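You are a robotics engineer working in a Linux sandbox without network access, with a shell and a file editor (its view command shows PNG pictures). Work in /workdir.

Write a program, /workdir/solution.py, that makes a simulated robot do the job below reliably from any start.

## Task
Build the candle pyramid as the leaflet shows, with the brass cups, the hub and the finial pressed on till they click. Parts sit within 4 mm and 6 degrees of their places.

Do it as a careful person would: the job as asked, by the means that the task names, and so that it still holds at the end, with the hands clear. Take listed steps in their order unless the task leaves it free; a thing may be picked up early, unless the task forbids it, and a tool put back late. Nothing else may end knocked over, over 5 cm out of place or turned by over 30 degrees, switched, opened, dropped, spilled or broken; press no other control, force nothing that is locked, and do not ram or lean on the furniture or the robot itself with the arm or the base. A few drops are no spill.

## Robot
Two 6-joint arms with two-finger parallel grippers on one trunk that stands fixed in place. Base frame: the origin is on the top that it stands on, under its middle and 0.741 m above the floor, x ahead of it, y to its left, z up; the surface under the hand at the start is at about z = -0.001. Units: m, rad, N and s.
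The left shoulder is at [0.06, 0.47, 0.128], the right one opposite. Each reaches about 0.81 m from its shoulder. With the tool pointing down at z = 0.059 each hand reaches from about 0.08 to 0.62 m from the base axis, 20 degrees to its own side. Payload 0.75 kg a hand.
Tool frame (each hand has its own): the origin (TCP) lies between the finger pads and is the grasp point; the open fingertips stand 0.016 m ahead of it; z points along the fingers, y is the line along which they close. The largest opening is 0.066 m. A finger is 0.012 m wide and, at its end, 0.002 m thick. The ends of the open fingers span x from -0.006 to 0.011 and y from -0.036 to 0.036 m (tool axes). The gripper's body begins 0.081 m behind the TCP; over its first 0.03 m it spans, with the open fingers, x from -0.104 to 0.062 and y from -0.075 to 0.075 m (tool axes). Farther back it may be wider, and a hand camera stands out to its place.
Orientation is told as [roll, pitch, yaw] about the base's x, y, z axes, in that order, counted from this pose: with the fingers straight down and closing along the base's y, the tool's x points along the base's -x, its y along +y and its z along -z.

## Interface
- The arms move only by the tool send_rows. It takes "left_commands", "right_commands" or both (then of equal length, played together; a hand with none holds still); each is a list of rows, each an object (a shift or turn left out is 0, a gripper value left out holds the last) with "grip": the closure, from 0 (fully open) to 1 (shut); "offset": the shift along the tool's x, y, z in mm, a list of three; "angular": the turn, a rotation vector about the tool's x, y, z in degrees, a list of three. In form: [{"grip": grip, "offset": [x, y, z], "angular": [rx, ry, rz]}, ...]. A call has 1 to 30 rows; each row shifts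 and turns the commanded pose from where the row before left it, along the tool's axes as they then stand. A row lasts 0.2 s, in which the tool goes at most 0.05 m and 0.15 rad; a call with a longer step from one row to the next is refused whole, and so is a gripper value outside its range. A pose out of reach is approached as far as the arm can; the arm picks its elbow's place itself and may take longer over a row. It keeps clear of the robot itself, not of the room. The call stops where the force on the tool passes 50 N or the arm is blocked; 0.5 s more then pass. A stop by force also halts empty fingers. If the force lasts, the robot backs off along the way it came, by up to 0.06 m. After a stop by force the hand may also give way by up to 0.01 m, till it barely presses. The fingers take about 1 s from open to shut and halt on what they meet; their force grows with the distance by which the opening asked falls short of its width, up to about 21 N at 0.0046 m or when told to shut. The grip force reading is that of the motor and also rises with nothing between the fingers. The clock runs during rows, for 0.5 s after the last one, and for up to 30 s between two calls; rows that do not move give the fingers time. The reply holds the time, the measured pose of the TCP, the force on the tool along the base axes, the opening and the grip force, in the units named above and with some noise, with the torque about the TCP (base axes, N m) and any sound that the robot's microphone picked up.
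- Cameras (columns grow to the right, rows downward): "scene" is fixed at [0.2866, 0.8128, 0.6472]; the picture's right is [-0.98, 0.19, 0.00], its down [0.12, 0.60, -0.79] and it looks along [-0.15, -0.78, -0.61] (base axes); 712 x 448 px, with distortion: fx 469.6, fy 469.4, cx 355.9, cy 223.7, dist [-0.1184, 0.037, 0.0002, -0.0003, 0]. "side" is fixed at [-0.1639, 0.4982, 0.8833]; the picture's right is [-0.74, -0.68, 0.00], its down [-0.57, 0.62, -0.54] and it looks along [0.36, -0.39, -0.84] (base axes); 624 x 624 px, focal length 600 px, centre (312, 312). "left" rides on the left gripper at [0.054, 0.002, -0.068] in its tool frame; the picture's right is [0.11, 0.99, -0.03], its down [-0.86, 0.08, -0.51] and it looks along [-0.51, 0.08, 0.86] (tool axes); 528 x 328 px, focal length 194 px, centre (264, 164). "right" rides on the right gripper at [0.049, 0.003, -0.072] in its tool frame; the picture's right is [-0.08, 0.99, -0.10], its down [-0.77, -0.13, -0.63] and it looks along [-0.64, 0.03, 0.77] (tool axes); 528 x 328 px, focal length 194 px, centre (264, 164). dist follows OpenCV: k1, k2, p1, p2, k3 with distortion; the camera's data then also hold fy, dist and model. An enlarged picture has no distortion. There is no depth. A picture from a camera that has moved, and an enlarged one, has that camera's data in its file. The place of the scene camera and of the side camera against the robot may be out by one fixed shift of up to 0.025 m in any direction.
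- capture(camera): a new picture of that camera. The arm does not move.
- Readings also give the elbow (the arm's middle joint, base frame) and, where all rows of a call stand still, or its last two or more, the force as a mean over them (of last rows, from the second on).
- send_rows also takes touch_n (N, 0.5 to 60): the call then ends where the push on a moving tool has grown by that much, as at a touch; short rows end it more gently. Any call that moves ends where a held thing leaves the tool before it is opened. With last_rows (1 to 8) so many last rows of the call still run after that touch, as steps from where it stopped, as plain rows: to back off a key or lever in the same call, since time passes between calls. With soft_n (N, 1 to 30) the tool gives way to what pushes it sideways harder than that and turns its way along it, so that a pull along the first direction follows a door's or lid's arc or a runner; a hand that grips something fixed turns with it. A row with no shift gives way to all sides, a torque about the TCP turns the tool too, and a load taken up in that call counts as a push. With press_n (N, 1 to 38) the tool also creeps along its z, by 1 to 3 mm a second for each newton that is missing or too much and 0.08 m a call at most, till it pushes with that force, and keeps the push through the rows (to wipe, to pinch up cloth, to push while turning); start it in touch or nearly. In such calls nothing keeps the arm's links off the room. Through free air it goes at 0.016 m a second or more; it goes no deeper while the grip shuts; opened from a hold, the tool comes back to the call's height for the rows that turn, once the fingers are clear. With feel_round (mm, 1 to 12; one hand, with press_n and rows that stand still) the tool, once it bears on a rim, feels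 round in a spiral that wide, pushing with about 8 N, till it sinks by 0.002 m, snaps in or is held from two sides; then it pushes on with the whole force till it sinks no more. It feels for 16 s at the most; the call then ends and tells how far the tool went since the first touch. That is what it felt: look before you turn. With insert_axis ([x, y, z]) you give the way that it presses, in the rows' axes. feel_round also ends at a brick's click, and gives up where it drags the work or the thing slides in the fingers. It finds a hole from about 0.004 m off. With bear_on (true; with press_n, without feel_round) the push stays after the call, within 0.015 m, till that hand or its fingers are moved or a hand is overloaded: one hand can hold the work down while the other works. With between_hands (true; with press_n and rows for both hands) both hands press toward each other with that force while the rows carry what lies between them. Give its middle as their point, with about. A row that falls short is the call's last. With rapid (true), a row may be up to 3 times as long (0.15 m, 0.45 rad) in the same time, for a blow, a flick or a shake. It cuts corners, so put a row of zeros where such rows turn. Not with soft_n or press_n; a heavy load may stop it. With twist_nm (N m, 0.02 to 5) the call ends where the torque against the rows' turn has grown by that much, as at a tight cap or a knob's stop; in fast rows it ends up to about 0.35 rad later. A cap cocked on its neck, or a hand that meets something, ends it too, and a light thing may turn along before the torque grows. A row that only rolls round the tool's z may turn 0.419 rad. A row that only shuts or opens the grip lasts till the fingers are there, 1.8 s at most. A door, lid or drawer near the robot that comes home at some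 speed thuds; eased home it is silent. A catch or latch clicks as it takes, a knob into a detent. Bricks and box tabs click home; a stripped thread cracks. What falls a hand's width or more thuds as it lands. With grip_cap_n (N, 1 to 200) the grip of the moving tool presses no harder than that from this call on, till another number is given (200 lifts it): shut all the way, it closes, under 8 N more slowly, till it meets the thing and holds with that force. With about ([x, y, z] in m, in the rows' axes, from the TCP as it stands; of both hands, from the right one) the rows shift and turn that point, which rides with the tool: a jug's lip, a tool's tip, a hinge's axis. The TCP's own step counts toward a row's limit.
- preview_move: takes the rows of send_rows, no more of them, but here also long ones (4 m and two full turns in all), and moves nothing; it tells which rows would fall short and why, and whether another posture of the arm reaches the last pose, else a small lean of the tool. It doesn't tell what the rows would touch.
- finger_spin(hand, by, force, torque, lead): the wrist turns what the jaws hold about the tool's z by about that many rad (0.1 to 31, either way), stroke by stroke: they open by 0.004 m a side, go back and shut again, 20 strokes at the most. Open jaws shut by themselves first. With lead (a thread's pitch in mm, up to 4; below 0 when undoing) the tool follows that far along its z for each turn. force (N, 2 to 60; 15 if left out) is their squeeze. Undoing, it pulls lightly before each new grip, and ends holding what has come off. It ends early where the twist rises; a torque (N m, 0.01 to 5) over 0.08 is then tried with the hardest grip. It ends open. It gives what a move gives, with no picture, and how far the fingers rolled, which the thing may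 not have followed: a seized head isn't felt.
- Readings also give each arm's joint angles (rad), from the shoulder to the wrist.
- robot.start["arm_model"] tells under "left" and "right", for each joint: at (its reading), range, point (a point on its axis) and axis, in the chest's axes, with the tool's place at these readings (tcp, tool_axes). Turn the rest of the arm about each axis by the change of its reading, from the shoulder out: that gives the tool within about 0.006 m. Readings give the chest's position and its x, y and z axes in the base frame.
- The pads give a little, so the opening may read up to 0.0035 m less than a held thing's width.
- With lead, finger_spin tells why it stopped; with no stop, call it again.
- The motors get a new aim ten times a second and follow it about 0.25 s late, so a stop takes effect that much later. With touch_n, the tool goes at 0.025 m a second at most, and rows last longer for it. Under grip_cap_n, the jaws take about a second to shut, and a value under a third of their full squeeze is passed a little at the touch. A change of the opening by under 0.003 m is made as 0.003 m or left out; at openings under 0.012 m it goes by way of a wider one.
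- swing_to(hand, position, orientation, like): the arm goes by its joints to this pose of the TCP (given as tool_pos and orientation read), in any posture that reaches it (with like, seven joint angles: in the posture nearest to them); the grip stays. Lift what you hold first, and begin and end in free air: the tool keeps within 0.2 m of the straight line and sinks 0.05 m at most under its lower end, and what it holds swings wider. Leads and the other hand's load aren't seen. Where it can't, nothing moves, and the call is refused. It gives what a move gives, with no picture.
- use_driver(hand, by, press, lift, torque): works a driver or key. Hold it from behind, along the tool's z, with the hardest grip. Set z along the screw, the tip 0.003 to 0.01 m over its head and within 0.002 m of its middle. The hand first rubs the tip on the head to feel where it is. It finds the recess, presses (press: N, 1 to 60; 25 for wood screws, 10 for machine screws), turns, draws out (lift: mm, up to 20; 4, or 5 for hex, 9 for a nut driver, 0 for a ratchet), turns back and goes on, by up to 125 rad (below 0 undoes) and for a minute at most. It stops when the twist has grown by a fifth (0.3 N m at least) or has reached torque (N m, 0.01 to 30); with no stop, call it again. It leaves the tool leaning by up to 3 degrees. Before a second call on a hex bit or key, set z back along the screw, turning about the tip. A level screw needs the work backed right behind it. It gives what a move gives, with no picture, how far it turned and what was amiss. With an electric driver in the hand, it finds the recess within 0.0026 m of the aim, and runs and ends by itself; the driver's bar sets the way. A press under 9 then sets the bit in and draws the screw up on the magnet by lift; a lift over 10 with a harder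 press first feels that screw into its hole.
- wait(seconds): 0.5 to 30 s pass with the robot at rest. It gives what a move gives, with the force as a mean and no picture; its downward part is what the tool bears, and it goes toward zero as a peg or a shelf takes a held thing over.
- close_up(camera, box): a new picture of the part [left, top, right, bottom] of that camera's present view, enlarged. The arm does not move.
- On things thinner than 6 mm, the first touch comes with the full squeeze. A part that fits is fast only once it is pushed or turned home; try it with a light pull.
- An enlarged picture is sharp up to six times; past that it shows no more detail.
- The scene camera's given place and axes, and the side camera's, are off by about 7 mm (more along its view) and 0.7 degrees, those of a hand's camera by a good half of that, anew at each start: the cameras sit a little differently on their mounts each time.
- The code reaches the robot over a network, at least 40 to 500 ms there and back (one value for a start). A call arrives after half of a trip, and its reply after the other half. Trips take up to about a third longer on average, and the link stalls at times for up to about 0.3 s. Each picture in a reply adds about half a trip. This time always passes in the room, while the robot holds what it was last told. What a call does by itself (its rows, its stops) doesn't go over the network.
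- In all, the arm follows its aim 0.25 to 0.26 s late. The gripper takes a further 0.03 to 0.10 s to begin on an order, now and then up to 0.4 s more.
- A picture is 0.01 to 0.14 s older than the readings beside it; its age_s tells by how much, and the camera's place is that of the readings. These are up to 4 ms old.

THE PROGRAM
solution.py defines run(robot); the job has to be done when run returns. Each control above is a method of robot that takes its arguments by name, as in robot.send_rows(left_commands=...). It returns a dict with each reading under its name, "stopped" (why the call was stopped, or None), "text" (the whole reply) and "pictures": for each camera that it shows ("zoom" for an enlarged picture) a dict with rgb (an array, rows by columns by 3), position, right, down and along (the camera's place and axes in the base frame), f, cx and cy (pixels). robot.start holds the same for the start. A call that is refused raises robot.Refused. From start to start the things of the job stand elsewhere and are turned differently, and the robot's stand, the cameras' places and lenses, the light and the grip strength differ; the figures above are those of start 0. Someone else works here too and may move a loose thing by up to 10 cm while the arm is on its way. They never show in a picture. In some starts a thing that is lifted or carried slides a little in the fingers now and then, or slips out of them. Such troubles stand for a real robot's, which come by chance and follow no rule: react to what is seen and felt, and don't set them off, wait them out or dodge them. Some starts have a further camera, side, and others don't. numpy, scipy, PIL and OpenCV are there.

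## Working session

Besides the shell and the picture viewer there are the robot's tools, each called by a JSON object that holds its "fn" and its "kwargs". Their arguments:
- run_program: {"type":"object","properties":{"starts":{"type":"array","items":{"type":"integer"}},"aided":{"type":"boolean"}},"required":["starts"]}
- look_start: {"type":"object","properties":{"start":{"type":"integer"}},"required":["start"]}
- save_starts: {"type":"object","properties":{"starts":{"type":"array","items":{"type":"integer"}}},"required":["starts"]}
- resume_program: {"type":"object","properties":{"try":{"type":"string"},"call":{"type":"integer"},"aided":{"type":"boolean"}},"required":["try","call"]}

Start 0 reads:
t: 0.0
left_tool_pos: [0.3369, 0.1055, 0.2579]
left_orientation: [0.019, 0.016, -0.005]
left_contact_force: [0.2, -0.1, 0.1]
left_torque: [0.01, 0.03, -0.01]
left_finger_gap: 0.066
left_gripper_force: 0.0
left_joint angles: [0.922, 0.403, 0.0, 0.908, 0.002, 1.854, 0.915]
left_elbow: [0.1639, 0.3331, 0.381]
right_tool_pos: [0.3226, -0.1413, 0.2663]
right_orientation: [-0.016, 0.012, 0.005]
right_contact_force: [0.1, -0.9, -1.1]
right_torque: [-0.04, -0.02, -0.05]
right_finger_gap: 0.066
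right_gripper_force: 0.2
right_joint angles: [0.897, 0.248, 0.0, 1.115, 0.0, 1.799, 0.89]
right_elbow: [0.1419, -0.3668, 0.404]
chest position: [-0.0, 0.0, 0.1281]
chest axes: [[1.0, 0.0, 0.0], [0.0, 1.0, 0.0], [0.0, 0.0, 1.0]]
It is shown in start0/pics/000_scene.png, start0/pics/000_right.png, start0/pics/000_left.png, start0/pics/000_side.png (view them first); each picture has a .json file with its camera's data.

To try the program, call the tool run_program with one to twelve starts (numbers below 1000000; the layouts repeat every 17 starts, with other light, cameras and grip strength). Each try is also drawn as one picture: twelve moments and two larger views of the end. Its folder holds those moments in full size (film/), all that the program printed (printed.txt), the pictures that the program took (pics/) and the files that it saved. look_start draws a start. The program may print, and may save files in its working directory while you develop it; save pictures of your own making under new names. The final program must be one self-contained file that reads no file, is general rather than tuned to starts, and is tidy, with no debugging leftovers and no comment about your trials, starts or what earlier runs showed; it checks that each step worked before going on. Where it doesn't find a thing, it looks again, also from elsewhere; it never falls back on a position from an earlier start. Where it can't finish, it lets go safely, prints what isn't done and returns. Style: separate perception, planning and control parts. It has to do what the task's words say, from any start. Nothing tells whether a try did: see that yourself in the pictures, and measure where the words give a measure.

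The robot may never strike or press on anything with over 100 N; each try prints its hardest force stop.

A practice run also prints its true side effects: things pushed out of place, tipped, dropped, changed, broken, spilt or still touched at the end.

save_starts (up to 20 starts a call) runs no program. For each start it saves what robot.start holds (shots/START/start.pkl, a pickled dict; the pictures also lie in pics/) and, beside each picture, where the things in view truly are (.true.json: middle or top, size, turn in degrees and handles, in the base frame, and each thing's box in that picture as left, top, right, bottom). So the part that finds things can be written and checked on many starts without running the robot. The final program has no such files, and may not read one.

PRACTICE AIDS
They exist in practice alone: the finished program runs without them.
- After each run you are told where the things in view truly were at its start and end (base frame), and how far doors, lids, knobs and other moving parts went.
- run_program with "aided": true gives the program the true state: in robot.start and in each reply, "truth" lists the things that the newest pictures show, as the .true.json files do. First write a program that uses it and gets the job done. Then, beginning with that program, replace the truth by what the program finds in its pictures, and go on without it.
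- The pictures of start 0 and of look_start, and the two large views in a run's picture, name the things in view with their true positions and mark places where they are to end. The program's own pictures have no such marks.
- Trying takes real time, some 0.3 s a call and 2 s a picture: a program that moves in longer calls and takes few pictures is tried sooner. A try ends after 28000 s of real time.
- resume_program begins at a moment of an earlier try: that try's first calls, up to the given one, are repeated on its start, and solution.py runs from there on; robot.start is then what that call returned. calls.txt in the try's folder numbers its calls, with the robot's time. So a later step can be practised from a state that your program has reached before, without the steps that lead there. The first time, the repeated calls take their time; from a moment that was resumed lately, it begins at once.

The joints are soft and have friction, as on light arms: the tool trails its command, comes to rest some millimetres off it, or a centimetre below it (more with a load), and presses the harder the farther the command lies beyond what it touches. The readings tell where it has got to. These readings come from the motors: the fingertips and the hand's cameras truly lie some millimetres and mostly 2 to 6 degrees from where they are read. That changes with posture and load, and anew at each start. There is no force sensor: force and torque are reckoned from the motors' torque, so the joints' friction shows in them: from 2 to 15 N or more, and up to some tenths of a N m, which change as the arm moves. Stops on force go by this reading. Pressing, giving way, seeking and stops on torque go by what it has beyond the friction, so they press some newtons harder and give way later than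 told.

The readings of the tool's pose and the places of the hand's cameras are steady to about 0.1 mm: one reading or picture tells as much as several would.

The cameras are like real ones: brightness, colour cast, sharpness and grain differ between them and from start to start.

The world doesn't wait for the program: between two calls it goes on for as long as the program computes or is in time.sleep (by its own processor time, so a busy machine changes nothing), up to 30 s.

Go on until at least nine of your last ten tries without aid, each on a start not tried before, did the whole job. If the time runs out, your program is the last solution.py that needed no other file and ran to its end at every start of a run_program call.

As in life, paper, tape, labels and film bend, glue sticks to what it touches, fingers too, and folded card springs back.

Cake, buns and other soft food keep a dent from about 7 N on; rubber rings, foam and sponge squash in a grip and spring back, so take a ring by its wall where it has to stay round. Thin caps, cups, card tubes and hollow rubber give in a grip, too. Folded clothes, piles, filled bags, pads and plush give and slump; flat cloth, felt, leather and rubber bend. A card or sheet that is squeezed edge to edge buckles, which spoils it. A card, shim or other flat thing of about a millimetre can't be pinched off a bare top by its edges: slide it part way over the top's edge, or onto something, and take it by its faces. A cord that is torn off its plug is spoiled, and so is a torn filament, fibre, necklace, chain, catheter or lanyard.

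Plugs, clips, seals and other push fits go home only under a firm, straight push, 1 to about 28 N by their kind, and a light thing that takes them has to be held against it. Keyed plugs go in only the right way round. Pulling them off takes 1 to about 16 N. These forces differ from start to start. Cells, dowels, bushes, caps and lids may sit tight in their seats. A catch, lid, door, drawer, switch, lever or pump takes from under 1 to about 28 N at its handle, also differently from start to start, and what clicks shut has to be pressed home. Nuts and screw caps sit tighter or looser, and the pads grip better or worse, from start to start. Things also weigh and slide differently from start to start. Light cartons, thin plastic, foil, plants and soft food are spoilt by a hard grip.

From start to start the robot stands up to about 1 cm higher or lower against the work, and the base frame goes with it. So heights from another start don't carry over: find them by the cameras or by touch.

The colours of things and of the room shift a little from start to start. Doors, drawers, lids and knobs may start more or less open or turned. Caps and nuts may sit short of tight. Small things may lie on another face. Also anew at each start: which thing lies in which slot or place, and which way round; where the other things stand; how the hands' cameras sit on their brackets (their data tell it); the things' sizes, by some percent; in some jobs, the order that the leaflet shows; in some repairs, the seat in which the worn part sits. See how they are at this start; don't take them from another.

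```bash
cd /workdir; ls -laR . | head -50; for f in start0/pics/*.json; do echo $f; cat $f; echo; done; nproc; free -g; python3 -V
```

```text
.:
total 16
drwxr-xr-x  4 agent agent 4096 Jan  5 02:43 .
drwxr-xr-x 22 root  root  4096 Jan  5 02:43 ..
drwxr-xr-x  2 agent agent 4096 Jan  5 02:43 pics
drwxr-xr-x  3 agent agent 4096 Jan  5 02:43 start0

./pics:
total 8
drwxr-xr-x 2 agent agent 4096 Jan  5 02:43 .
drwxr-xr-x 4 agent agent 4096 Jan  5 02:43 ..

./start0:
total 12
drwxr-xr-x 3 agent agent 4096 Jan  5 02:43 .
drwxr-xr-x 4 agent agent 4096 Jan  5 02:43 ..
drwxr-xr-x 2 agent agent 4096 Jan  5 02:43 pics

./start0/pics:
total 1696
drwxr-xr-x 2 agent agent   4096 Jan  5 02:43 .
drwxr-xr-x 3 agent agent   4096 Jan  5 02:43 ..
-rw-r--r-- 1 agent agent    195 Jan  1  1970 000_left.json
-rw-r--r-- 1 agent agent 280468 Jan  1  1970 000_left.png
-rw-r--r-- 1 agent agent    198 Jan  1  1970 000_right.json
-rw-r--r-- 1 agent agent 258251 Jan  1  1970 000_right.png
-rw-r--r-- 1 agent agent    276 Jan  1  1970 000_scene.json
-rw-r--r-- 1 agent agent 513165 Jan  1  1970 000_scene.png
-rw-r--r-- 1 agent agent    200 Jan  1  1970 000_side.json
-rw-r--r-- 1 agent agent 651047 Jan  1  1970 000_side.png
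start0/pics/000_left.json
{"position": [0.2833, 0.1068, 0.326], "right": [-0.107, 0.9929, 0.0527], "down": [0.8632, 0.0665, 0.5004], "along": [0.4934, 0.099, -0.8642], "f": 194.3, "cx": 264.0, "cy": 164.0, "age_s": 0.019}
start0/pics/000_right.json
{"position": [0.2743, -0.1373, 0.3388], "right": [0.0748, 0.9938, 0.0822], "down": [0.7752, -0.1098, 0.622], "along": [0.6273, 0.0171, -0.7786], "f": 194.1, "cx": 264.0, "cy": 164.0, "age_s": 0.031}
start0/pics/000_scene.json
{"position": [0.2866, 0.8128, 0.6472], "right": [-0.9811, 0.1934, 0.0], "down": [0.1184, 0.6007, -0.7906], "along": [-0.1529, -0.7757, -0.6123], "f": 469.6, "cx": 355.9, "cy": 223.7, "fy": 469.4, "dist": [-0.1184, 0.037, 0.0002, -0.0003, 0], "model": "radial", "age_s": 0.086}
start0/pics/000_side.json
{"position": [-0.1639, 0.4982, 0.8833], "right": [-0.7364, -0.6765, 0.0], "down": [-0.5715, 0.6221, -0.5352], "along": [0.3621, -0.3941, -0.8447], "f": 599.5, "cx": 312.0, "cy": 312.0, "age_s": 0.089}
2
               total        used        free      shared  buff/cache   available
Mem:               3           0           3           0           0           3
Swap:              0           0           0
Python 3.13.15
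```

View /workdir/start0/pics/000_scene.png

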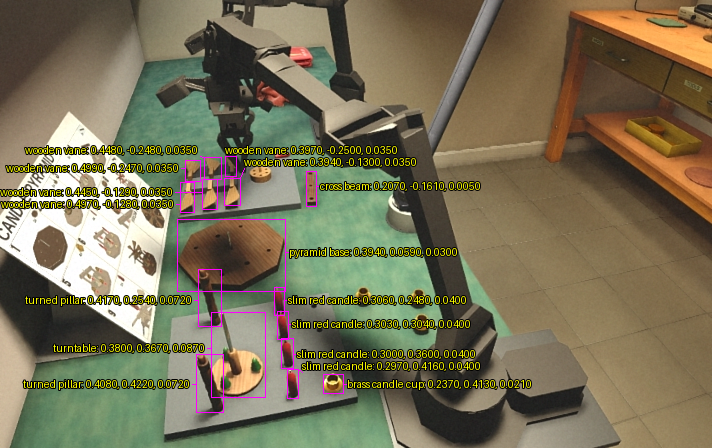

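View /workdir/start0/pics/000_side.png

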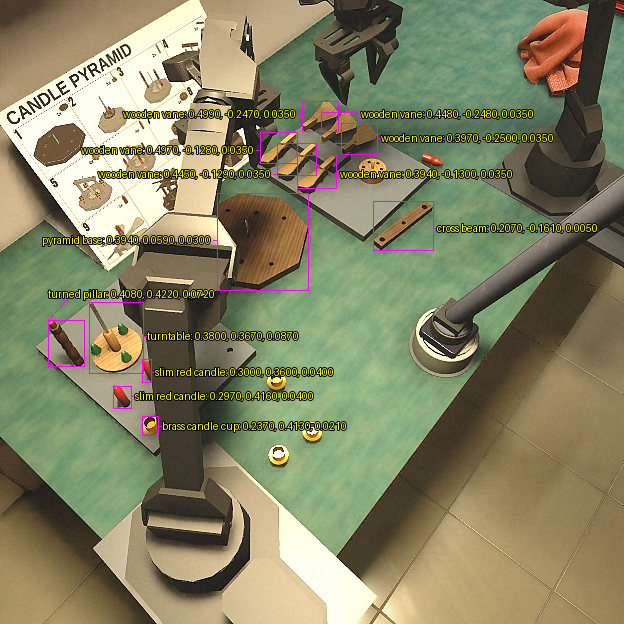

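View /workdir/start0/pics/000_left.png

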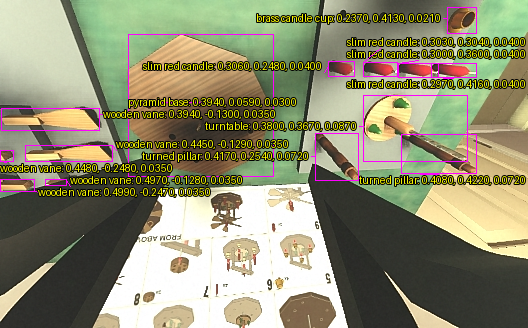

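View /workdir/start0/pics/000_right.png

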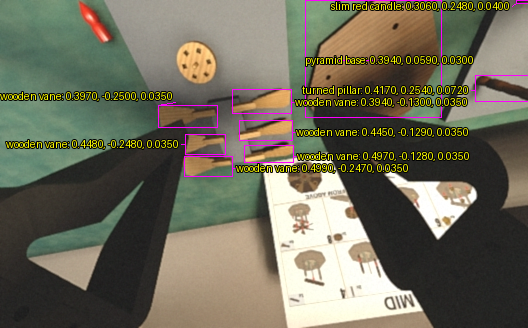

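{"fn": "save_starts", "kwargs": {"starts": [0,1,2,3,4,5,6,7,8,9,10,11,12,13,14,15,16]}}

```text
shots/0: start.pkl, pics/000_scene.true.json, pics/000_right.true.json, pics/000_left.true.json, pics/000_side.true.json
shots/1: start.pkl, pics/000_scene.true.json, pics/000_right.true.json, pics/000_left.true.json, pics/000_side.true.json
shots/2: start.pkl, pics/000_scene.true.json, pics/000_right.true.json, pics/000_left.true.json, pics/000_side.true.json
shots/3: start.pkl, pics/000_scene.true.json, pics/000_right.true.json, pics/000_left.true.json, pics/000_side.true.json
shots/4: start.pkl, pics/000_scene.true.json, pics/000_right.true.json, pics/000_left.true.json, pics/000_side.true.json
shots/5: start.pkl, pics/000_scene.true.json, pics/000_right.true.json, pics/000_left.true.json, pics/000_side.true.json
shots/6: start.pkl, pics/000_scene.true.json, pics/000_right.true.json, pics/000_left.true.json, pics/000_side.true.json
shots/7: start.pkl, pics/000_scene.true.json, pics/000_right.true.json, pics/000_left.true.json, pics/000_side.true.json
shots/8: start.pkl, pics/000_scene.true.json, pics/000_right.true.json, pics/000_left.true.json, pics/000_side.true.json
shots/9: start.pkl, pics/000_scene.true.json, pics/000_right.true.json, pics/000_left.true.json, pics/000_side.true.json
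shots/10: start.pkl, pics/000_scene.true.json, pics/000_right.true.json, pics/000_left.true.json, pics/000_side.true.json
shots/11: start.pkl, pics/000_scene.true.json, pics/000_right.true.json, pics/000_left.true.json, pics/000_side.true.json
shots/12: start.pkl, pics/000_scene.true.json, pics/000_right.true.json, pics/000_left.true.json, pics/000_side.true.json
shots/13: start.pkl, pics/000_scene.true.json, pics/000_right.true.json, pics/000_left.true.json, pics/000_side.true.json
shots/14: start.pkl, pics/000_scene.true.json, pics/000_right.true.json, pics/000_left.true.json, pics/000_side.true.json
shots/15: start.pkl, pics/000_scene.true.json, pics/000_right.true.json, pics/000_left.true.json, pics/000_side.true.json
shots/16: start.pkl, pics/000_scene.true.json, pics/000_right.true.json, pics/000_left.true.json, pics/000_side.true.json
```

{"fn": "look_start", "kwargs": {"start": 1}}

```text
t: 0.0
left_tool_pos: [0.3476, 0.053, 0.2112]
left_orientation: [0.019, 0.016, -0.007]
left_contact_force: [0.1, -1.0, -0.1]
left_torque: [0.02, 0.0, 0.03]
left_finger_gap: 0.066
left_gripper_force: 0.0
left_joint angles: [0.967, 0.607, 0.0, 0.726, 0.002, 1.833, 0.958]
left_elbow: [0.1852, 0.2889, 0.3399]
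right_tool_pos: [0.2964, -0.1927, 0.2634]
right_orientation: [-0.016, 0.014, 0.005]
right_contact_force: [0.3, 0.3, 0.3]
right_torque: [0.02, -0.01, 0.01]
right_finger_gap: 0.066
right_gripper_force: 0.2
right_joint angles: [0.866, 0.038, 0.0, 1.407, 0.0, 1.717, 0.86]
right_elbow: [0.106, -0.416, 0.4259]
chest position: [0.0001, 0.0003, 0.128]
chest axes: [[1.0, 0.0001, 0.0], [-0.0001, 1.0, 0.0], [0.0, 0.0, 1.0]]
pictures: runs/002_start1/pics/000_scene.png, runs/002_start1/pics/000_right.png, runs/002_start1/pics/000_left.png, runs/002_start1/pics/000_side.png
```

```bash
cd /workdir; for f in shots/0/pics/*.true.json; do echo $f; cat $f; echo; done; python3 -c "
import pickle
s=pickle.load(open('shots/0/start.pkl','rb'))
for k,v in s.items():
    if k=='pictures':
        for c,p in v.items(): print(c,{a:(b if a!='rgb' else b.shape) for a,b in p.items()})
    else: print(k,v)
"; pip list 2>/dev/null; ls shots/0 shots/0/pics; which gcc g++ cc clang
```

```text
shots/0/pics/000_left.true.json
{"time_s": 0.0, "things": [{"name": "pyramid base", "centre": [0.394, 0.059, 0.03], "size": [0.203, 0.203, 0.062], "yaw": 122.0, "tilt": 0, "foot_top_z": [-0.001, 0.061], "box": [128, 34, 273, 176]}, {"name": "turntable", "centre": [0.38, 0.367, 0.087], "size": [0.081, 0.081, 0.14], "yaw": 88.0, "tilt": 0, "foot_top_z": [0.017, 0.157], "box": [363, 95, 467, 161]}, {"name": "turned pillar", "centre": [0.408, 0.422, 0.072], "size": [0.015, 0.015, 0.134], "yaw": -36.0, "tilt": 0, "foot_top_z": [0.005, 0.139], "box": [401, 134, 476, 173]}, {"name": "turned pillar", "centre": [0.417, 0.254, 0.072], "size": [0.015, 0.015, 0.134], "yaw": 3.0, "tilt": 0, "foot_top_z": [0.005, 0.139], "box": [315, 133, 358, 180]}, {"name": "cross beam", "centre": [0.207, -0.161, 0.005], "size": [0.141, 0.021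, 0.012], "yaw": 85.0, "tilt": 0, "foot_top_z": [-0.001, 0.011]}, {"name": "slim red candle", "centre": [0.297, 0.416, 0.04], "size": [0.014, 0.014, 0.073], "yaw": 99.0, "tilt": 0, "foot_top_z": [0.004, 0.077], "box": [431, 63, 476, 77]}, {"name": "slim red candle", "centre": [0.3, 0.36, 0.04], "size": [0.014, 0.014, 0.073], "yaw": 123.0, "tilt": 0, "foot_top_z": [0.004, 0.077], "box": [398, 63, 438, 77]}, {"name": "slim red candle", "centre": [0.303, 0.304, 0.04], "size": [0.014, 0.014, 0.073], "yaw": -135.0, "tilt": 0, "foot_top_z": [0.004, 0.077], "box": [363, 62, 397, 76]}, {"name": "slim red candle", "centre": [0.306, 0.248, 0.04], "size": [0.014, 0.014, 0.073], "yaw": -129.0, "tilt": 0, "foot_top_z": [0.004, 0.077], "box": [328, 61, 354, 76]}, {"name": "wooden vane", "centre": [0.394, -0.13, 0.035], "size": [0.094, 0.037, 0.029], "yaw": 91.0, "tilt": 4, "foot_top_z": [0.017, 0.052], "box": [1, 108, 99, 130]}, {"name": "wooden vane", "centre": [0.397, -0.25, 0.035], "size": [0.094, 0.037, 0.029], "yaw": -89.0, "tilt": 4, "foot_top_z": [0.017, 0.052]}, {"name": "wooden vane", "centre": [0.445, -0.129, 0.035], "size": [0.094, 0.037, 0.029], "yaw": 91.0, "tilt": 4, "foot_top_z": [0.017, 0.052], "box": [25, 145, 112, 161]}, {"name": "wooden vane", "centre": [0.448, -0.248, 0.035], "size": [0.094, 0.037, 0.029], "yaw": -89.0, "tilt": 4, "foot_top_z": [0.017, 0.052], "box": [0, 150, 13, 161]}, {"name": "wooden vane", "centre": [0.497, -0.128, 0.035], "size": [0.094, 0.037, 0.029], "yaw": 91.0, "tilt": 4, "foot_top_z": [0.017, 0.052], "box": [45, 179, 66, 185]}, {"name": "wooden vane", "centre": [0.499, -0.247, 0.035], "size": [0.094, 0.037, 0.029], "yaw": -89.0, "tilt": 4, "foot_top_z": [0.017, 0.052], "box": [0, 179, 34, 191]}, {"name": "brass candle cup", "centre": [0.237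, 0.413, 0.021], "size": [0.029, 0.029, 0.026], "yaw": -44.0, "tilt": 0, "foot_top_z": [0.008, 0.034], "box": [447, 7, 476, 33]}]}
shots/0/pics/000_right.true.json
{"time_s": 0.0, "things": [{"name": "pyramid base", "centre": [0.394, 0.059, 0.03], "size": [0.203, 0.203, 0.062], "yaw": 122.0, "tilt": 0, "foot_top_z": [-0.001, 0.061], "box": [305, 0, 441, 117]}, {"name": "turntable", "centre": [0.38, 0.367, 0.087], "size": [0.081, 0.081, 0.14], "yaw": 88.0, "tilt": 0, "foot_top_z": [0.017, 0.157]}, {"name": "turned pillar", "centre": [0.408, 0.422, 0.072], "size": [0.015, 0.015, 0.134], "yaw": -36.0, "tilt": 0, "foot_top_z": [0.005, 0.139]}, {"name": "turned pillar", "centre": [0.417, 0.254, 0.072], "size": [0.015, 0.015, 0.134], "yaw": 3.0, "tilt": 0, "foot_top_z": [0.005, 0.139], "box": [475, 75, 528, 101]}, {"name": "cross beam", "centre": [0.207, -0.161, 0.005], "size": [0.141, 0.021, 0.012], "yaw": 85.0, "tilt": 0, "foot_top_z": [-0.001, 0.011]}, {"name": "slim red candle", "centre": [0.297, 0.416, 0.04], "size": [0.014, 0.014, 0.073], "yaw": 99.0, "tilt": 0, "foot_top_z": [0.004, 0.077]}, {"name": "slim red candle", "centre": [0.3, 0.36, 0.04], "size": [0.014, 0.014, 0.073], "yaw": 123.0, "tilt": 0, "foot_top_z": [0.004, 0.077]}, {"name": "slim red candle", "centre": [0.303, 0.304, 0.04], "size": [0.014, 0.014, 0.073], "yaw": -135.0, "tilt": 0, "foot_top_z": [0.004, 0.077]}, {"name": "slim red candle", "centre": [0.306, 0.248, 0.04], "size": [0.014, 0.014, 0.073], "yaw": -129.0, "tilt": 0, "foot_top_z": [0.004, 0.077], "box": [516, 0, 528, 3]}, {"name": "wooden vane", "centre": [0.394, -0.13, 0.035], "size": [0.094, 0.037, 0.029], "yaw": 91.0, "tilt": 4, "foot_top_z": [0.017, 0.052], "box": [232, 89, 291, 113]}, {"name": "wooden vane", "centre": [0.397, -0.25, 0.035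], "size": [0.094, 0.037, 0.029], "yaw": -89.0, "tilt": 4, "foot_top_z": [0.017, 0.052], "box": [158, 105, 217, 127]}, {"name": "wooden vane", "centre": [0.445, -0.129, 0.035], "size": [0.094, 0.037, 0.029], "yaw": 91.0, "tilt": 4, "foot_top_z": [0.017, 0.052], "box": [239, 120, 292, 140]}, {"name": "wooden vane", "centre": [0.448, -0.248, 0.035], "size": [0.094, 0.037, 0.029], "yaw": -89.0, "tilt": 4, "foot_top_z": [0.017, 0.052], "box": [185, 134, 225, 154]}, {"name": "wooden vane", "centre": [0.497, -0.128, 0.035], "size": [0.094, 0.037, 0.029], "yaw": 91.0, "tilt": 4, "foot_top_z": [0.017, 0.052], "box": [244, 145, 293, 162]}, {"name": "wooden vane", "centre": [0.499, -0.247, 0.035], "size": [0.094, 0.037, 0.029], "yaw": -89.0, "tilt": 4, "foot_top_z": [0.017, 0.052], "box": [184, 156, 232, 176]}, {"name": "brass candle cup", "centre": [0.237, 0.413, 0.021], "size": [0.029, 0.029, 0.026], "yaw": -44.0, "tilt": 0, "foot_top_z": [0.008, 0.034]}]}
shots/0/pics/000_scene.true.json
{"time_s": 0.0, "things": [{"name": "pyramid base", "centre": [0.394, 0.059, 0.03], "size": [0.203, 0.203, 0.062], "yaw": 122.0, "tilt": 0, "foot_top_z": [-0.001, 0.061], "box": [177, 219, 285, 291]}, {"name": "turntable", "centre": [0.38, 0.367, 0.087], "size": [0.081, 0.081, 0.14], "yaw": 88.0, "tilt": 0, "foot_top_z": [0.017, 0.157], "box": [211, 312, 265, 397]}, {"name": "turned pillar", "centre": [0.408, 0.422, 0.072], "size": [0.015, 0.015, 0.134], "yaw": -36.0, "tilt": 0, "foot_top_z": [0.005, 0.139], "box": [196, 354, 223, 412]}, {"name": "turned pillar", "centre": [0.417, 0.254, 0.072], "size": [0.015, 0.015, 0.134], "yaw": 3.0, "tilt": 0, "foot_top_z": [0.005, 0.139], "box": [198, 269, 221, 326]}, {"name": "cross beam", "centre": [0.207, -0.161, 0.005], "size": [0.141, 0.021, 0.012],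 "yaw": 85.0, "tilt": 0, "foot_top_z": [-0.001, 0.011], "box": [306, 171, 316, 206]}, {"name": "slim red candle", "centre": [0.297, 0.416, 0.04], "size": [0.014, 0.014, 0.073], "yaw": 99.0, "tilt": 0, "foot_top_z": [0.004, 0.077], "box": [287, 369, 298, 398]}, {"name": "slim red candle", "centre": [0.3, 0.36, 0.04], "size": [0.014, 0.014, 0.073], "yaw": 123.0, "tilt": 0, "foot_top_z": [0.004, 0.077], "box": [281, 338, 293, 368]}, {"name": "slim red candle", "centre": [0.303, 0.304, 0.04], "size": [0.014, 0.014, 0.073], "yaw": -135.0, "tilt": 0, "foot_top_z": [0.004, 0.077], "box": [277, 311, 288, 339]}, {"name": "slim red candle", "centre": [0.306, 0.248, 0.04], "size": [0.014, 0.014, 0.073], "yaw": -129.0, "tilt": 0, "foot_top_z": [0.004, 0.077], "box": [274, 287, 284, 315]}, {"name": "wooden vane", "centre": [0.394, -0.13, 0.035], "size": [0.094, 0.037, 0.029], "yaw": 91.0, "tilt": 4, "foot_top_z": [0.017, 0.052], "box": [224, 178, 240, 205]}, {"name": "wooden vane", "centre": [0.397, -0.25, 0.035], "size": [0.094, 0.037, 0.029], "yaw": -89.0, "tilt": 4, "foot_top_z": [0.017, 0.052], "box": [225, 156, 236, 176]}, {"name": "wooden vane", "centre": [0.445, -0.129, 0.035], "size": [0.094, 0.037, 0.029], "yaw": 91.0, "tilt": 4, "foot_top_z": [0.017, 0.052], "box": [202, 179, 217, 209]}, {"name": "wooden vane", "centre": [0.448, -0.248, 0.035], "size": [0.094, 0.037, 0.029], "yaw": -89.0, "tilt": 4, "foot_top_z": [0.017, 0.052], "box": [204, 157, 221, 179]}, {"name": "wooden vane", "centre": [0.497, -0.128, 0.035], "size": [0.094, 0.037, 0.029], "yaw": 91.0, "tilt": 4, "foot_top_z": [0.017, 0.052], "box": [180, 182, 194, 212]}, {"name": "wooden vane", "centre": [0.499, -0.247, 0.035], "size": [0.094, 0.037, 0.029], "yaw": -89.0, "tilt": 4, "foot_top_z": [0.017, 0.052], "box":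 [185, 160, 200, 181]}, {"name": "brass candle cup", "centre": [0.237, 0.413, 0.021], "size": [0.029, 0.029, 0.026], "yaw": -44.0, "tilt": 0, "foot_top_z": [0.008, 0.034], "box": [323, 374, 343, 393]}]}
shots/0/pics/000_side.true.json
{"time_s": 0.0, "things": [{"name": "pyramid base", "centre": [0.394, 0.059, 0.03], "size": [0.203, 0.203, 0.062], "yaw": 122.0, "tilt": 0, "foot_top_z": [-0.001, 0.061], "box": [217, 193, 308, 290]}, {"name": "turntable", "centre": [0.38, 0.367, 0.087], "size": [0.081, 0.081, 0.14], "yaw": 88.0, "tilt": 0, "foot_top_z": [0.017, 0.157], "box": [89, 302, 143, 373]}, {"name": "turned pillar", "centre": [0.408, 0.422, 0.072], "size": [0.015, 0.015, 0.134], "yaw": -36.0, "tilt": 0, "foot_top_z": [0.005, 0.139], "box": [48, 320, 84, 366]}, {"name": "turned pillar", "centre": [0.417, 0.254, 0.072], "size": [0.015, 0.015, 0.134], "yaw": 3.0, "tilt": 0, "foot_top_z": [0.005, 0.139]}, {"name": "cross beam", "centre": [0.207, -0.161, 0.005], "size": [0.141, 0.021, 0.012], "yaw": 85.0, "tilt": 0, "foot_top_z": [-0.001, 0.011], "box": [373, 201, 433, 250]}, {"name": "slim red candle", "centre": [0.297, 0.416, 0.04], "size": [0.014, 0.014, 0.073], "yaw": 99.0, "tilt": 0, "foot_top_z": [0.004, 0.077], "box": [113, 386, 131, 408]}, {"name": "slim red candle", "centre": [0.3, 0.36, 0.04], "size": [0.014, 0.014, 0.073], "yaw": 123.0, "tilt": 0, "foot_top_z": [0.004, 0.077], "box": [142, 359, 151, 382]}, {"name": "slim red candle", "centre": [0.303, 0.304, 0.04], "size": [0.014, 0.014, 0.073], "yaw": -135.0, "tilt": 0, "foot_top_z": [0.004, 0.077]}, {"name": "slim red candle", "centre": [0.306, 0.248, 0.04], "size": [0.014, 0.014, 0.073], "yaw": -129.0, "tilt": 0, "foot_top_z": [0.004, 0.077]}, {"name": "wooden vane", "centre": [0.394, -0.13, 0.035], "size":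 [0.094, 0.037, 0.029], "yaw": 91.0, "tilt": 4, "foot_top_z": [0.017, 0.052], "box": [297, 155, 336, 188]}, {"name": "wooden vane", "centre": [0.397, -0.25, 0.035], "size": [0.094, 0.037, 0.029], "yaw": -89.0, "tilt": 4, "foot_top_z": [0.017, 0.052], "box": [341, 123, 377, 154]}, {"name": "wooden vane", "centre": [0.445, -0.129, 0.035], "size": [0.094, 0.037, 0.029], "yaw": 91.0, "tilt": 4, "foot_top_z": [0.017, 0.052], "box": [277, 143, 316, 175]}, {"name": "wooden vane", "centre": [0.448, -0.248, 0.035], "size": [0.094, 0.037, 0.029], "yaw": -89.0, "tilt": 4, "foot_top_z": [0.017, 0.052], "box": [321, 112, 357, 143]}, {"name": "wooden vane", "centre": [0.497, -0.128, 0.035], "size": [0.094, 0.037, 0.029], "yaw": 91.0, "tilt": 4, "foot_top_z": [0.017, 0.052], "box": [260, 132, 297, 163]}, {"name": "wooden vane", "centre": [0.499, -0.247, 0.035], "size": [0.094, 0.037, 0.029], "yaw": -89.0, "tilt": 4, "foot_top_z": [0.017, 0.052], "box": [302, 101, 338, 131]}, {"name": "brass candle cup", "centre": [0.237, 0.413, 0.021], "size": [0.029, 0.029, 0.026], "yaw": -44.0, "tilt": 0, "foot_top_z": [0.008, 0.034], "box": [142, 416, 158, 435]}]}
stopped None
text t: 0.0
left_tool_pos: [0.3369, 0.1055, 0.2579]
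left_orientation: [0.019, 0.016, -0.005]
left_contact_force: [0.2, -0.1, 0.1]
left_torque: [0.01, 0.03, -0.01]
left_finger_gap: 0.066
left_gripper_force: 0.0
left_joint angles: [0.922, 0.403, 0.0, 0.908, 0.002, 1.854, 0.915]
left_elbow: [0.1639, 0.3331, 0.381]
right_tool_pos: [0.3226, -0.1413, 0.2663]
right_orientation: [-0.016, 0.012, 0.005]
right_contact_force: [0.1, -0.9, -1.1]
right_torque: [-0.04, -0.02, -0.05]
right_finger_gap: 0.066
right_gripper_force: 0.2
right_joint angles: [0.897, 0.248, 0.0, 1.115, 0.0, 1.799, 0.89]
right_elbow: [0.1419, -0.3668, 0.404]
chest position: [-0.0, 0.0, 0.1281]
chest axes: [[1.0, 0.0, 0.0], [0.0, 1.0, 0.0], [0.0, 0.0, 1.0]]
t 0.0
left_tool_pos [0.3369, 0.1055, 0.2579]
left_orientation [0.019, 0.016, -0.005]
left_contact_force [0.2, -0.1, 0.1]
left_torque [0.01, 0.03, -0.01]
left_finger_gap 0.066
left_gripper_force 0.0
left_joint angles [0.922, 0.403, 0.0, 0.908, 0.002, 1.854, 0.915]
left_elbow [0.1639, 0.3331, 0.381]
right_tool_pos [0.3226, -0.1413, 0.2663]
right_orientation [-0.016, 0.012, 0.005]
right_contact_force [0.1, -0.9, -1.1]
right_torque [-0.04, -0.02, -0.05]
right_finger_gap 0.066
right_gripper_force 0.2
right_joint angles [0.897, 0.248, 0.0, 1.115, 0.0, 1.799, 0.89]
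right_elbow [0.1419, -0.3668, 0.404]
chest position [-0.0, 0.0, 0.1281]
chest axes [[1.0, 0.0, 0.0], [0.0, 1.0, 0.0], [0.0, 0.0, 1.0]]
scene {'position': array([0.2866, 0.8128, 0.6472]), 'right': array([-0.9811,  0.1934,  0.    ]), 'down': array([ 0.1184,  0.6007, -0.7906]), 'along': array([-0.1529, -0.7757, -0.6123]), 'f': 469.6, 'cx': 355.9, 'cy': 223.7, 'fy': 469.4, 'dist': array([-0.1184,  0.037 ,  0.0002, -0.0003,  0.    ]), 'model': 'radial', 'age_s': 0.086, 'rgb': (448, 712, 3)}
right {'position': array([ 0.2743, -0.1373,  0.3388]), 'right': array([0.0748, 0.9938, 0.0822]), 'down': array([ 0.7752, -0.1098,  0.622 ]), 'along': array([ 0.6273,  0.0171, -0.7786]), 'f': 194.1, 'cx': 264.0, 'cy': 164.0, 'age_s': 0.031, 'rgb': (328, 528, 3)}
left {'position': array([0.2833, 0.1068, 0.326 ]), 'right': array([-0.107 ,  0.9929,  0.0527]), 'down': array([0.8632, 0.0665, 0.5004]), 'along': array([ 0.4934,  0.099 , -0.8642]), 'f': 194.3, 'cx': 264.0, 'cy': 164.0, 'age_s': 0.019, 'rgb': (328, 528, 3)}
side {'position': array([-0.1639,  0.4982,  0.8833]), 'right': array([-0.7364, -0.6765,  0.    ]), 'down': array([-0.5715,  0.6221, -0.5352]), 'along': array([ 0.3621, -0.3941, -0.8447]), 'f': 599.5, 'cx': 312.0, 'cy': 312.0, 'age_s': 0.089, 'rgb': (624, 624, 3)}
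arm_model {'left': {'at': [0.92066, 0.40369, 0.0, 0.90792, 0.00157, 1.85441, 0.91473], 'range': [[-3.05433, 3.05433], [-1.81514, 1.22173], [0.0, 0.0], [0.03491, 3.10669], [-3.05433, 3.05433], [-1.8326, 2.19911], [-3.05433, 3.05433]], 'point': [[0.06, 0.47, -0.048], [0.06, 0.47, 0.0], [0.06, 0.47, 0.0], [0.1645, 0.3326, 0.2525], [0.2815, 0.1787, 0.3038], [0.34, 0.1018, 0.3294], [0.3383, 0.1037, 0.2247]], 'axis': [[0.0, 0.0, -1.0], [0.796, 0.6052, 0.0], [0.0, 0.0, 0.0], [0.796, 0.6052, 0.0], [-0.585, 0.7694, -0.2564], [0.7963, 0.6049, -0.0015], [0.016, -0.0185, 0.9997]], 'slides': [False, False, False, False, False, False, False], 'tcp': [0.3369, 0.1054, 0.1297], 'tool_axes': [[-0.9999, 0.0055, 0.0153], [0.0057, 0.9998, 0.0184], [-0.0152, 0.0185, -0.9997]]}, 'right': {'at': [0.89658, 0.24784, 0.0, 1.11544, 0.00017, 1.79943, 0.89012], 'range': [[-3.05433, 3.05433], [-1.81514, 1.22173], [0.0, 0.0], [0.03491, 3.10669], [-3.05433, 3.05433], [-1.8326, 2.19911], [-3.05433, 3.05433]], 'point': [[0.06, -0.47, -0.048], [0.06, -0.47, 0.0], [0.06, -0.47, 0.0], [0.142, -0.3674, 0.2763], [0.2642, -0.2145, 0.3175], [0.3253, -0.1381, 0.3381], [0.3239, -0.1398, 0.2334]], 'axis': [[0.0, 0.0, 1.0], [-0.7812, 0.6243, 0.0], [0.0, 0.0, 0.0], [-0.7812, 0.6243, 0.0], [0.6109, 0.7644, 0.206], [-0.7812, 0.6243, 0.0001], [-0.0133, -0.0165, -0.9998]], 'slides': [False, False, False, False, False, False, False], 'tcp': [0.3227, -0.1414, 0.1384], 'tool_axes': [[-0.9999, -0.0055, 0.0126], [-0.0057, 0.9999, -0.0164], [-0.0125, -0.0164, -0.9998]]}}
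shots/0:
pics
start.pkl

shots/0/pics:
000_left.json
000_left.png
000_left.true.json
000_right.json
000_right.png
000_right.true.json
000_scene.json
000_scene.png
000_scene.true.json
000_side.json
000_side.png
000_side.true.jsonwhich: no gcc in (/usr/local/sbin:/usr/local/bin:/usr/sbin:/usr/bin:/sbin:/bin)
which: no g++ in (/usr/local/sbin:/usr/local/bin:/usr/sbin:/usr/bin:/sbin:/bin)
which: no cc in (/usr/local/sbin:/usr/local/bin:/usr/sbin:/usr/bin:/sbin:/bin)
which: no clang in (/usr/local/sbin:/usr/local/bin:/usr/sbin:/usr/bin:/sbin:/bin)
```

View /workdir/runs/002_start1/pics/000_side.png

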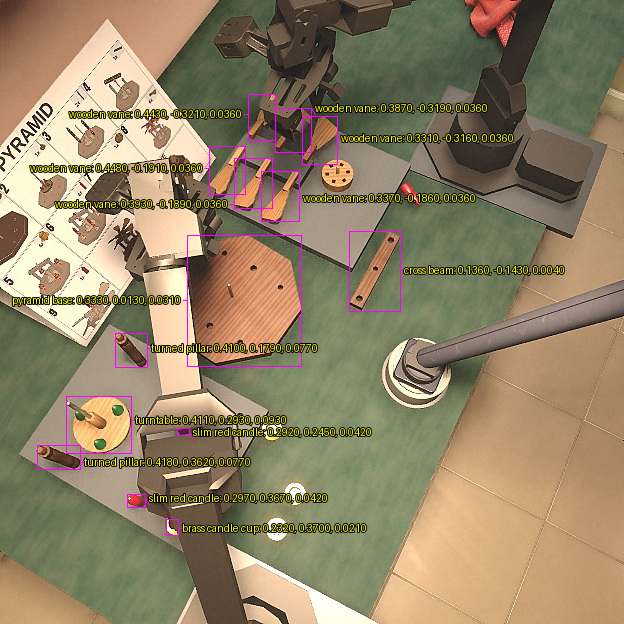

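View /workdir/view/a.png

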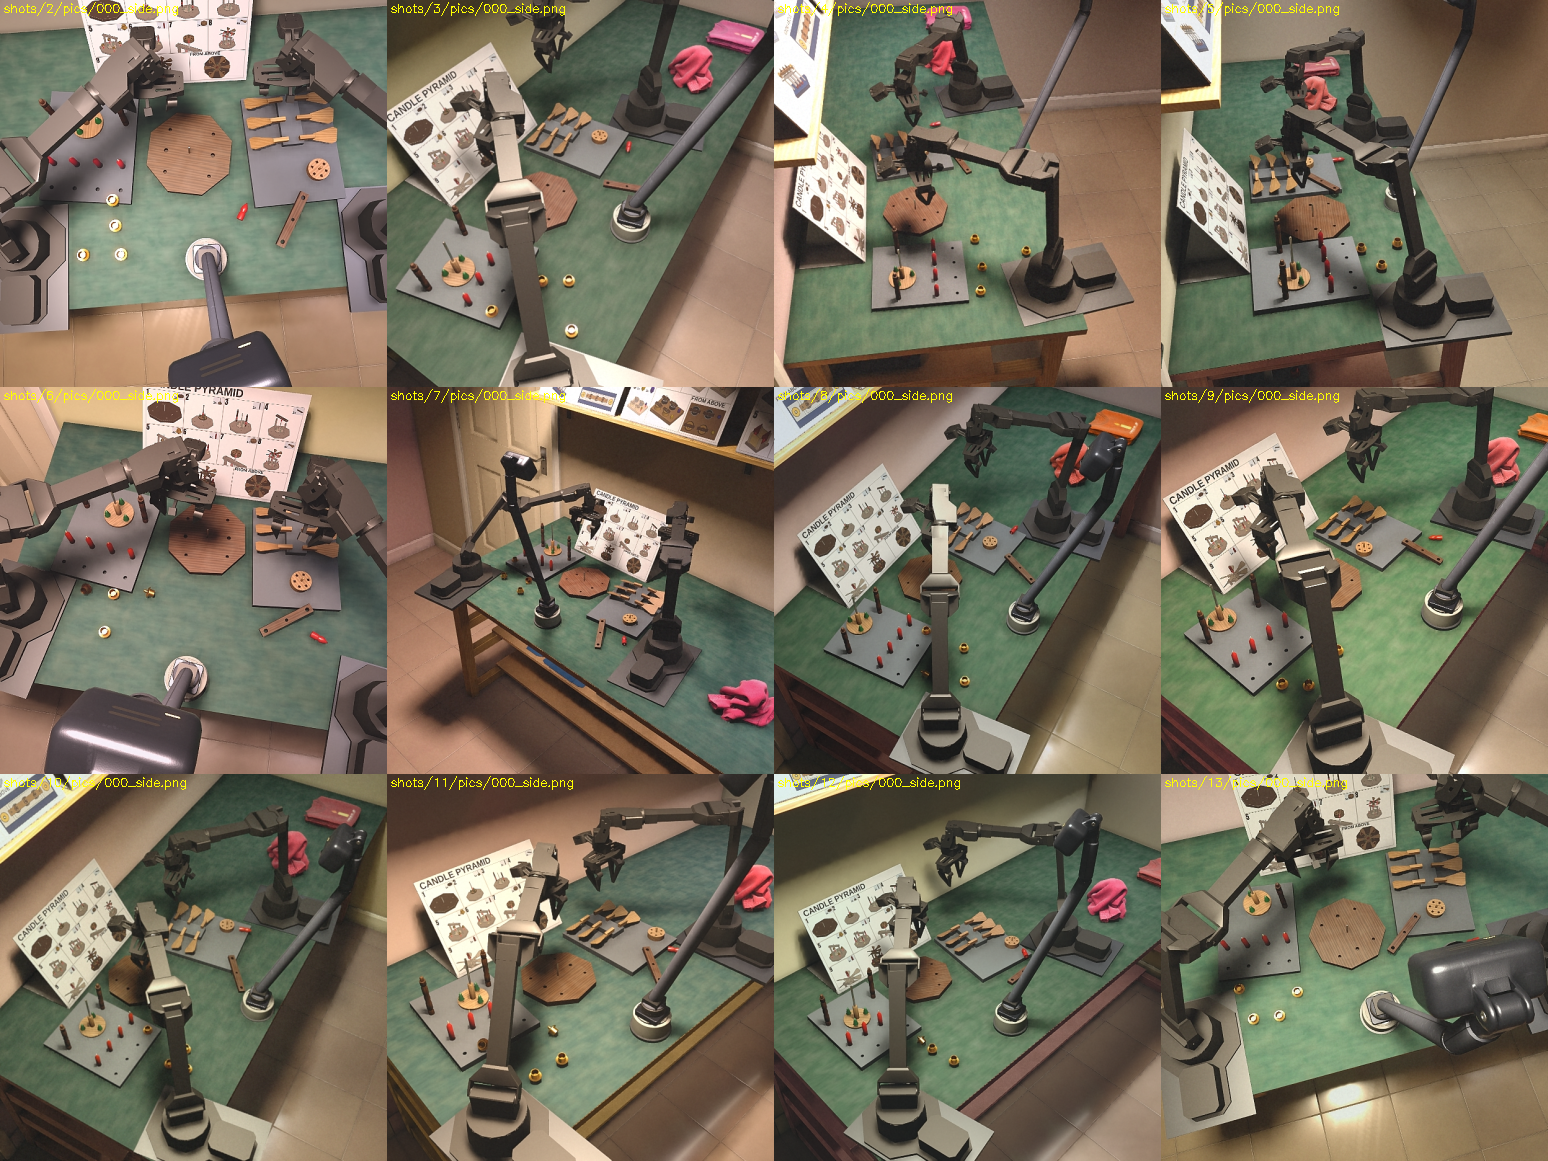

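{"fn": "run_program", "kwargs": {"starts": [0], "aided": true}}

```text
start 0: the program ran to its end; ended at 9 s after 16 calls; force stops 0; side effects: none; picture: runs/003_start0/film.png
truly, at the start (base frame, m): pyramid base middle [0.394, 0.059, 0.03], turned 122.0 degrees; turntable middle [0.38, 0.367, 0.087], turned 88.0 degrees; turned pillar middle [0.408, 0.422, 0.072], turned -36.0 degrees; turned pillar middle [0.417, 0.254, 0.072], turned 3.0 degrees; cross beam middle [0.207, -0.161, 0.005], turned 85.0 degrees; slim red candle middle [0.297, 0.416, 0.04], turned 99.0 degrees; slim red candle middle [0.3, 0.36, 0.04], turned 123.0 degrees; slim red candle middle [0.303, 0.304, 0.04], turned -135.0 degrees; slim red candle middle [0.306, 0.248, 0.04], turned -129.0 degrees; wooden vane middle [0.394, -0.13, 0.035], turned 91.0 degrees; wooden vane middle [0.397, -0.25, 0.035], turned -89.0 degrees; wooden vane middle [0.445, -0.129, 0.035], turned 91.0 degrees; wooden vane middle [0.448, -0.248, 0.035], turned -89.0 degrees; wooden vane middle [0.497, -0.128, 0.035], turned 91.0 degrees; wooden vane middle [0.499, -0.247, 0.035], turned -89.0 degrees; brass candle cup middle [0.237, 0.413, 0.021], turned -44.0 degrees
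truly, at the end (base frame, m): pyramid base middle [0.394, 0.059, 0.03], turned 122.0 degrees; turntable middle [0.38, 0.367, 0.087], turned 88.0 degrees; turned pillar middle [0.408, 0.422, 0.072], turned -36.0 degrees; turned pillar middle [0.417, 0.254, 0.072], turned 3.0 degrees; cross beam middle [0.207, -0.161, 0.005], turned 85.0 degrees; slim red candle middle [0.297, 0.416, 0.04], turned 99.0 degrees; slim red candle middle [0.3, 0.36, 0.04], turned 123.0 degrees; slim red candle middle [0.303, 0.304, 0.04], turned -135.0 degrees; slim red candle middle [0.306, 0.248, 0.04], turned -129.0 degrees; wooden vane middle [0.394, -0.13, 0.035], turned 91.0 degrees; wooden vane middle [0.397, -0.25, 0.035], turned -89.0 degrees; wooden vane middle [0.445, -0.129, 0.035], turned 91.0 degrees; wooden vane middle [0.448, -0.248, 0.035], turned -89.0 degrees; wooden vane middle [0.497, -0.128, 0.035], turned 91.0 degrees; wooden vane middle [0.499, -0.247, 0.035], turned -89.0 degrees; brass candle cup middle [0.237, 0.413, 0.021], turned -44.0 degrees
 'foot_top_z': [0.017, 0.052]}, {'name': 'brass candle cup', 'centre': [0.237, 0.413, 0.021], 'size': [0.029, 0.029, 0.026], 'yaw': -44.0, 'tilt': 0, 'foot_top_z': [0.008, 0.034]}]
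[{'name': 'pyramid base', 'centre': [0.394, 0.059, 0.03], 'size': [0.203, 0.203, 0.062], 'yaw': 122.0, 'tilt': 0, 'foot_top_z': [-0.001, 0.061]}, {'name': 'turntable', 'centre': [0.38, 0.367, 0.087], 'size': [0.081, 0.081, 0.14], 'yaw': 88.0, 'tilt': 0, 'foot_top_z': [0.017, 0.157]}, {'name': 'turned pillar', 'centre': [0.408, 0.422, 0.072], 'size': [0.015, 0.015, 0.134], 'yaw': -36.0, 'tilt': 0, 'foot_top_z': [0.005, 0.139]}, {'name': 'turned pillar', 'centre': [0.417, 0.254, 0.072], 'size': [0.015, 0.015, 0.134], 'yaw': 3.0, 'tilt': 0, 'foot_top_z': [0.005, 0.139]}, {'name': 'cross beam', 'centre': [0.207, -0.161, 0.005], 'size': [0.141, 0.021, 0.012], 'yaw': 85.0, 'tilt': 0, 'foot_top_z': [-0.001, 0.011]}, {'name': 'slim red candle', 'centre': [0.297, 0.416, 0.04], 'size': [0.014, 0.014, 0.073], 'yaw': 99.0, 'tilt': 0, 'foot_top_z': [0.004, 0.077]}, {'name': 'slim red candle', 'centre': [0.3, 0.36, 0.04], 'size': [0.014, 0.014, 0.073], 'yaw': 123.0, 'tilt': 0, 'foot_top_z': [0.004, 0.077]}, {'name': 'slim red candle', 'centre': [0.303, 0.304, 0.04], 'size': [0.014, 0.014, 0.073], 'yaw': -135.0, 'tilt': 0, 'foot_top_z': [0.004, 0.077]}, {'name': 'slim red candle', 'centre': [0.306, 0.248, 0.04], 'size': [0.014, 0.014, 0.073], 'yaw': -129.0, 'tilt': 0, 'foot_top_z': [0.004, 0.077]}, {'name': 'wooden vane', 'centre': [0.394, -0.13, 0.035], 'size': [0.094, 0.037, 0.029], 'yaw': 91.0, 'tilt': 4, 'foot_top_z': [0.017, 0.052]}, {'name': 'wooden vane', 'centre': [0.397, -0.25, 0.035], 'size': [0.094, 0.037, 0.029], 'yaw': -89.0, 'tilt': 4, 'foot_top_z': [0.017, 0.052]}, {'name': 'wooden vane', 'centre': [0.445, -0.129, 0.035], 'size': [0.094, 0.037, 0.029], 'yaw': 91.0, 'tilt': 4, 'foot_top_z': [0.017, 0.052]}, {'name': 'wooden vane', 'centre': [0.448, -0.248, 0.035], 'size':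 [0.094, 0.037, 0.029], 'yaw': -89.0, 'tilt': 4, 'foot_top_z': [0.017, 0.052]}, {'name': 'wooden vane', 'centre': [0.497, -0.128, 0.035], 'size': [0.094, 0.037, 0.029], 'yaw': 91.0, 'tilt': 4, 'foot_top_z': [0.017, 0.052]}, {'name': 'wooden vane', 'centre': [0.499, -0.247, 0.035], 'size': [0.094, 0.037, 0.029], 'yaw': -89.0, 'tilt': 4, 'foot_top_z': [0.017, 0.052]}, {'name': 'brass candle cup', 'centre': [0.237, 0.413, 0.021], 'size': [0.029, 0.029, 0.026], 'yaw': -44.0, 'tilt': 0, 'foot_top_z': [0.008, 0.034]}]
```

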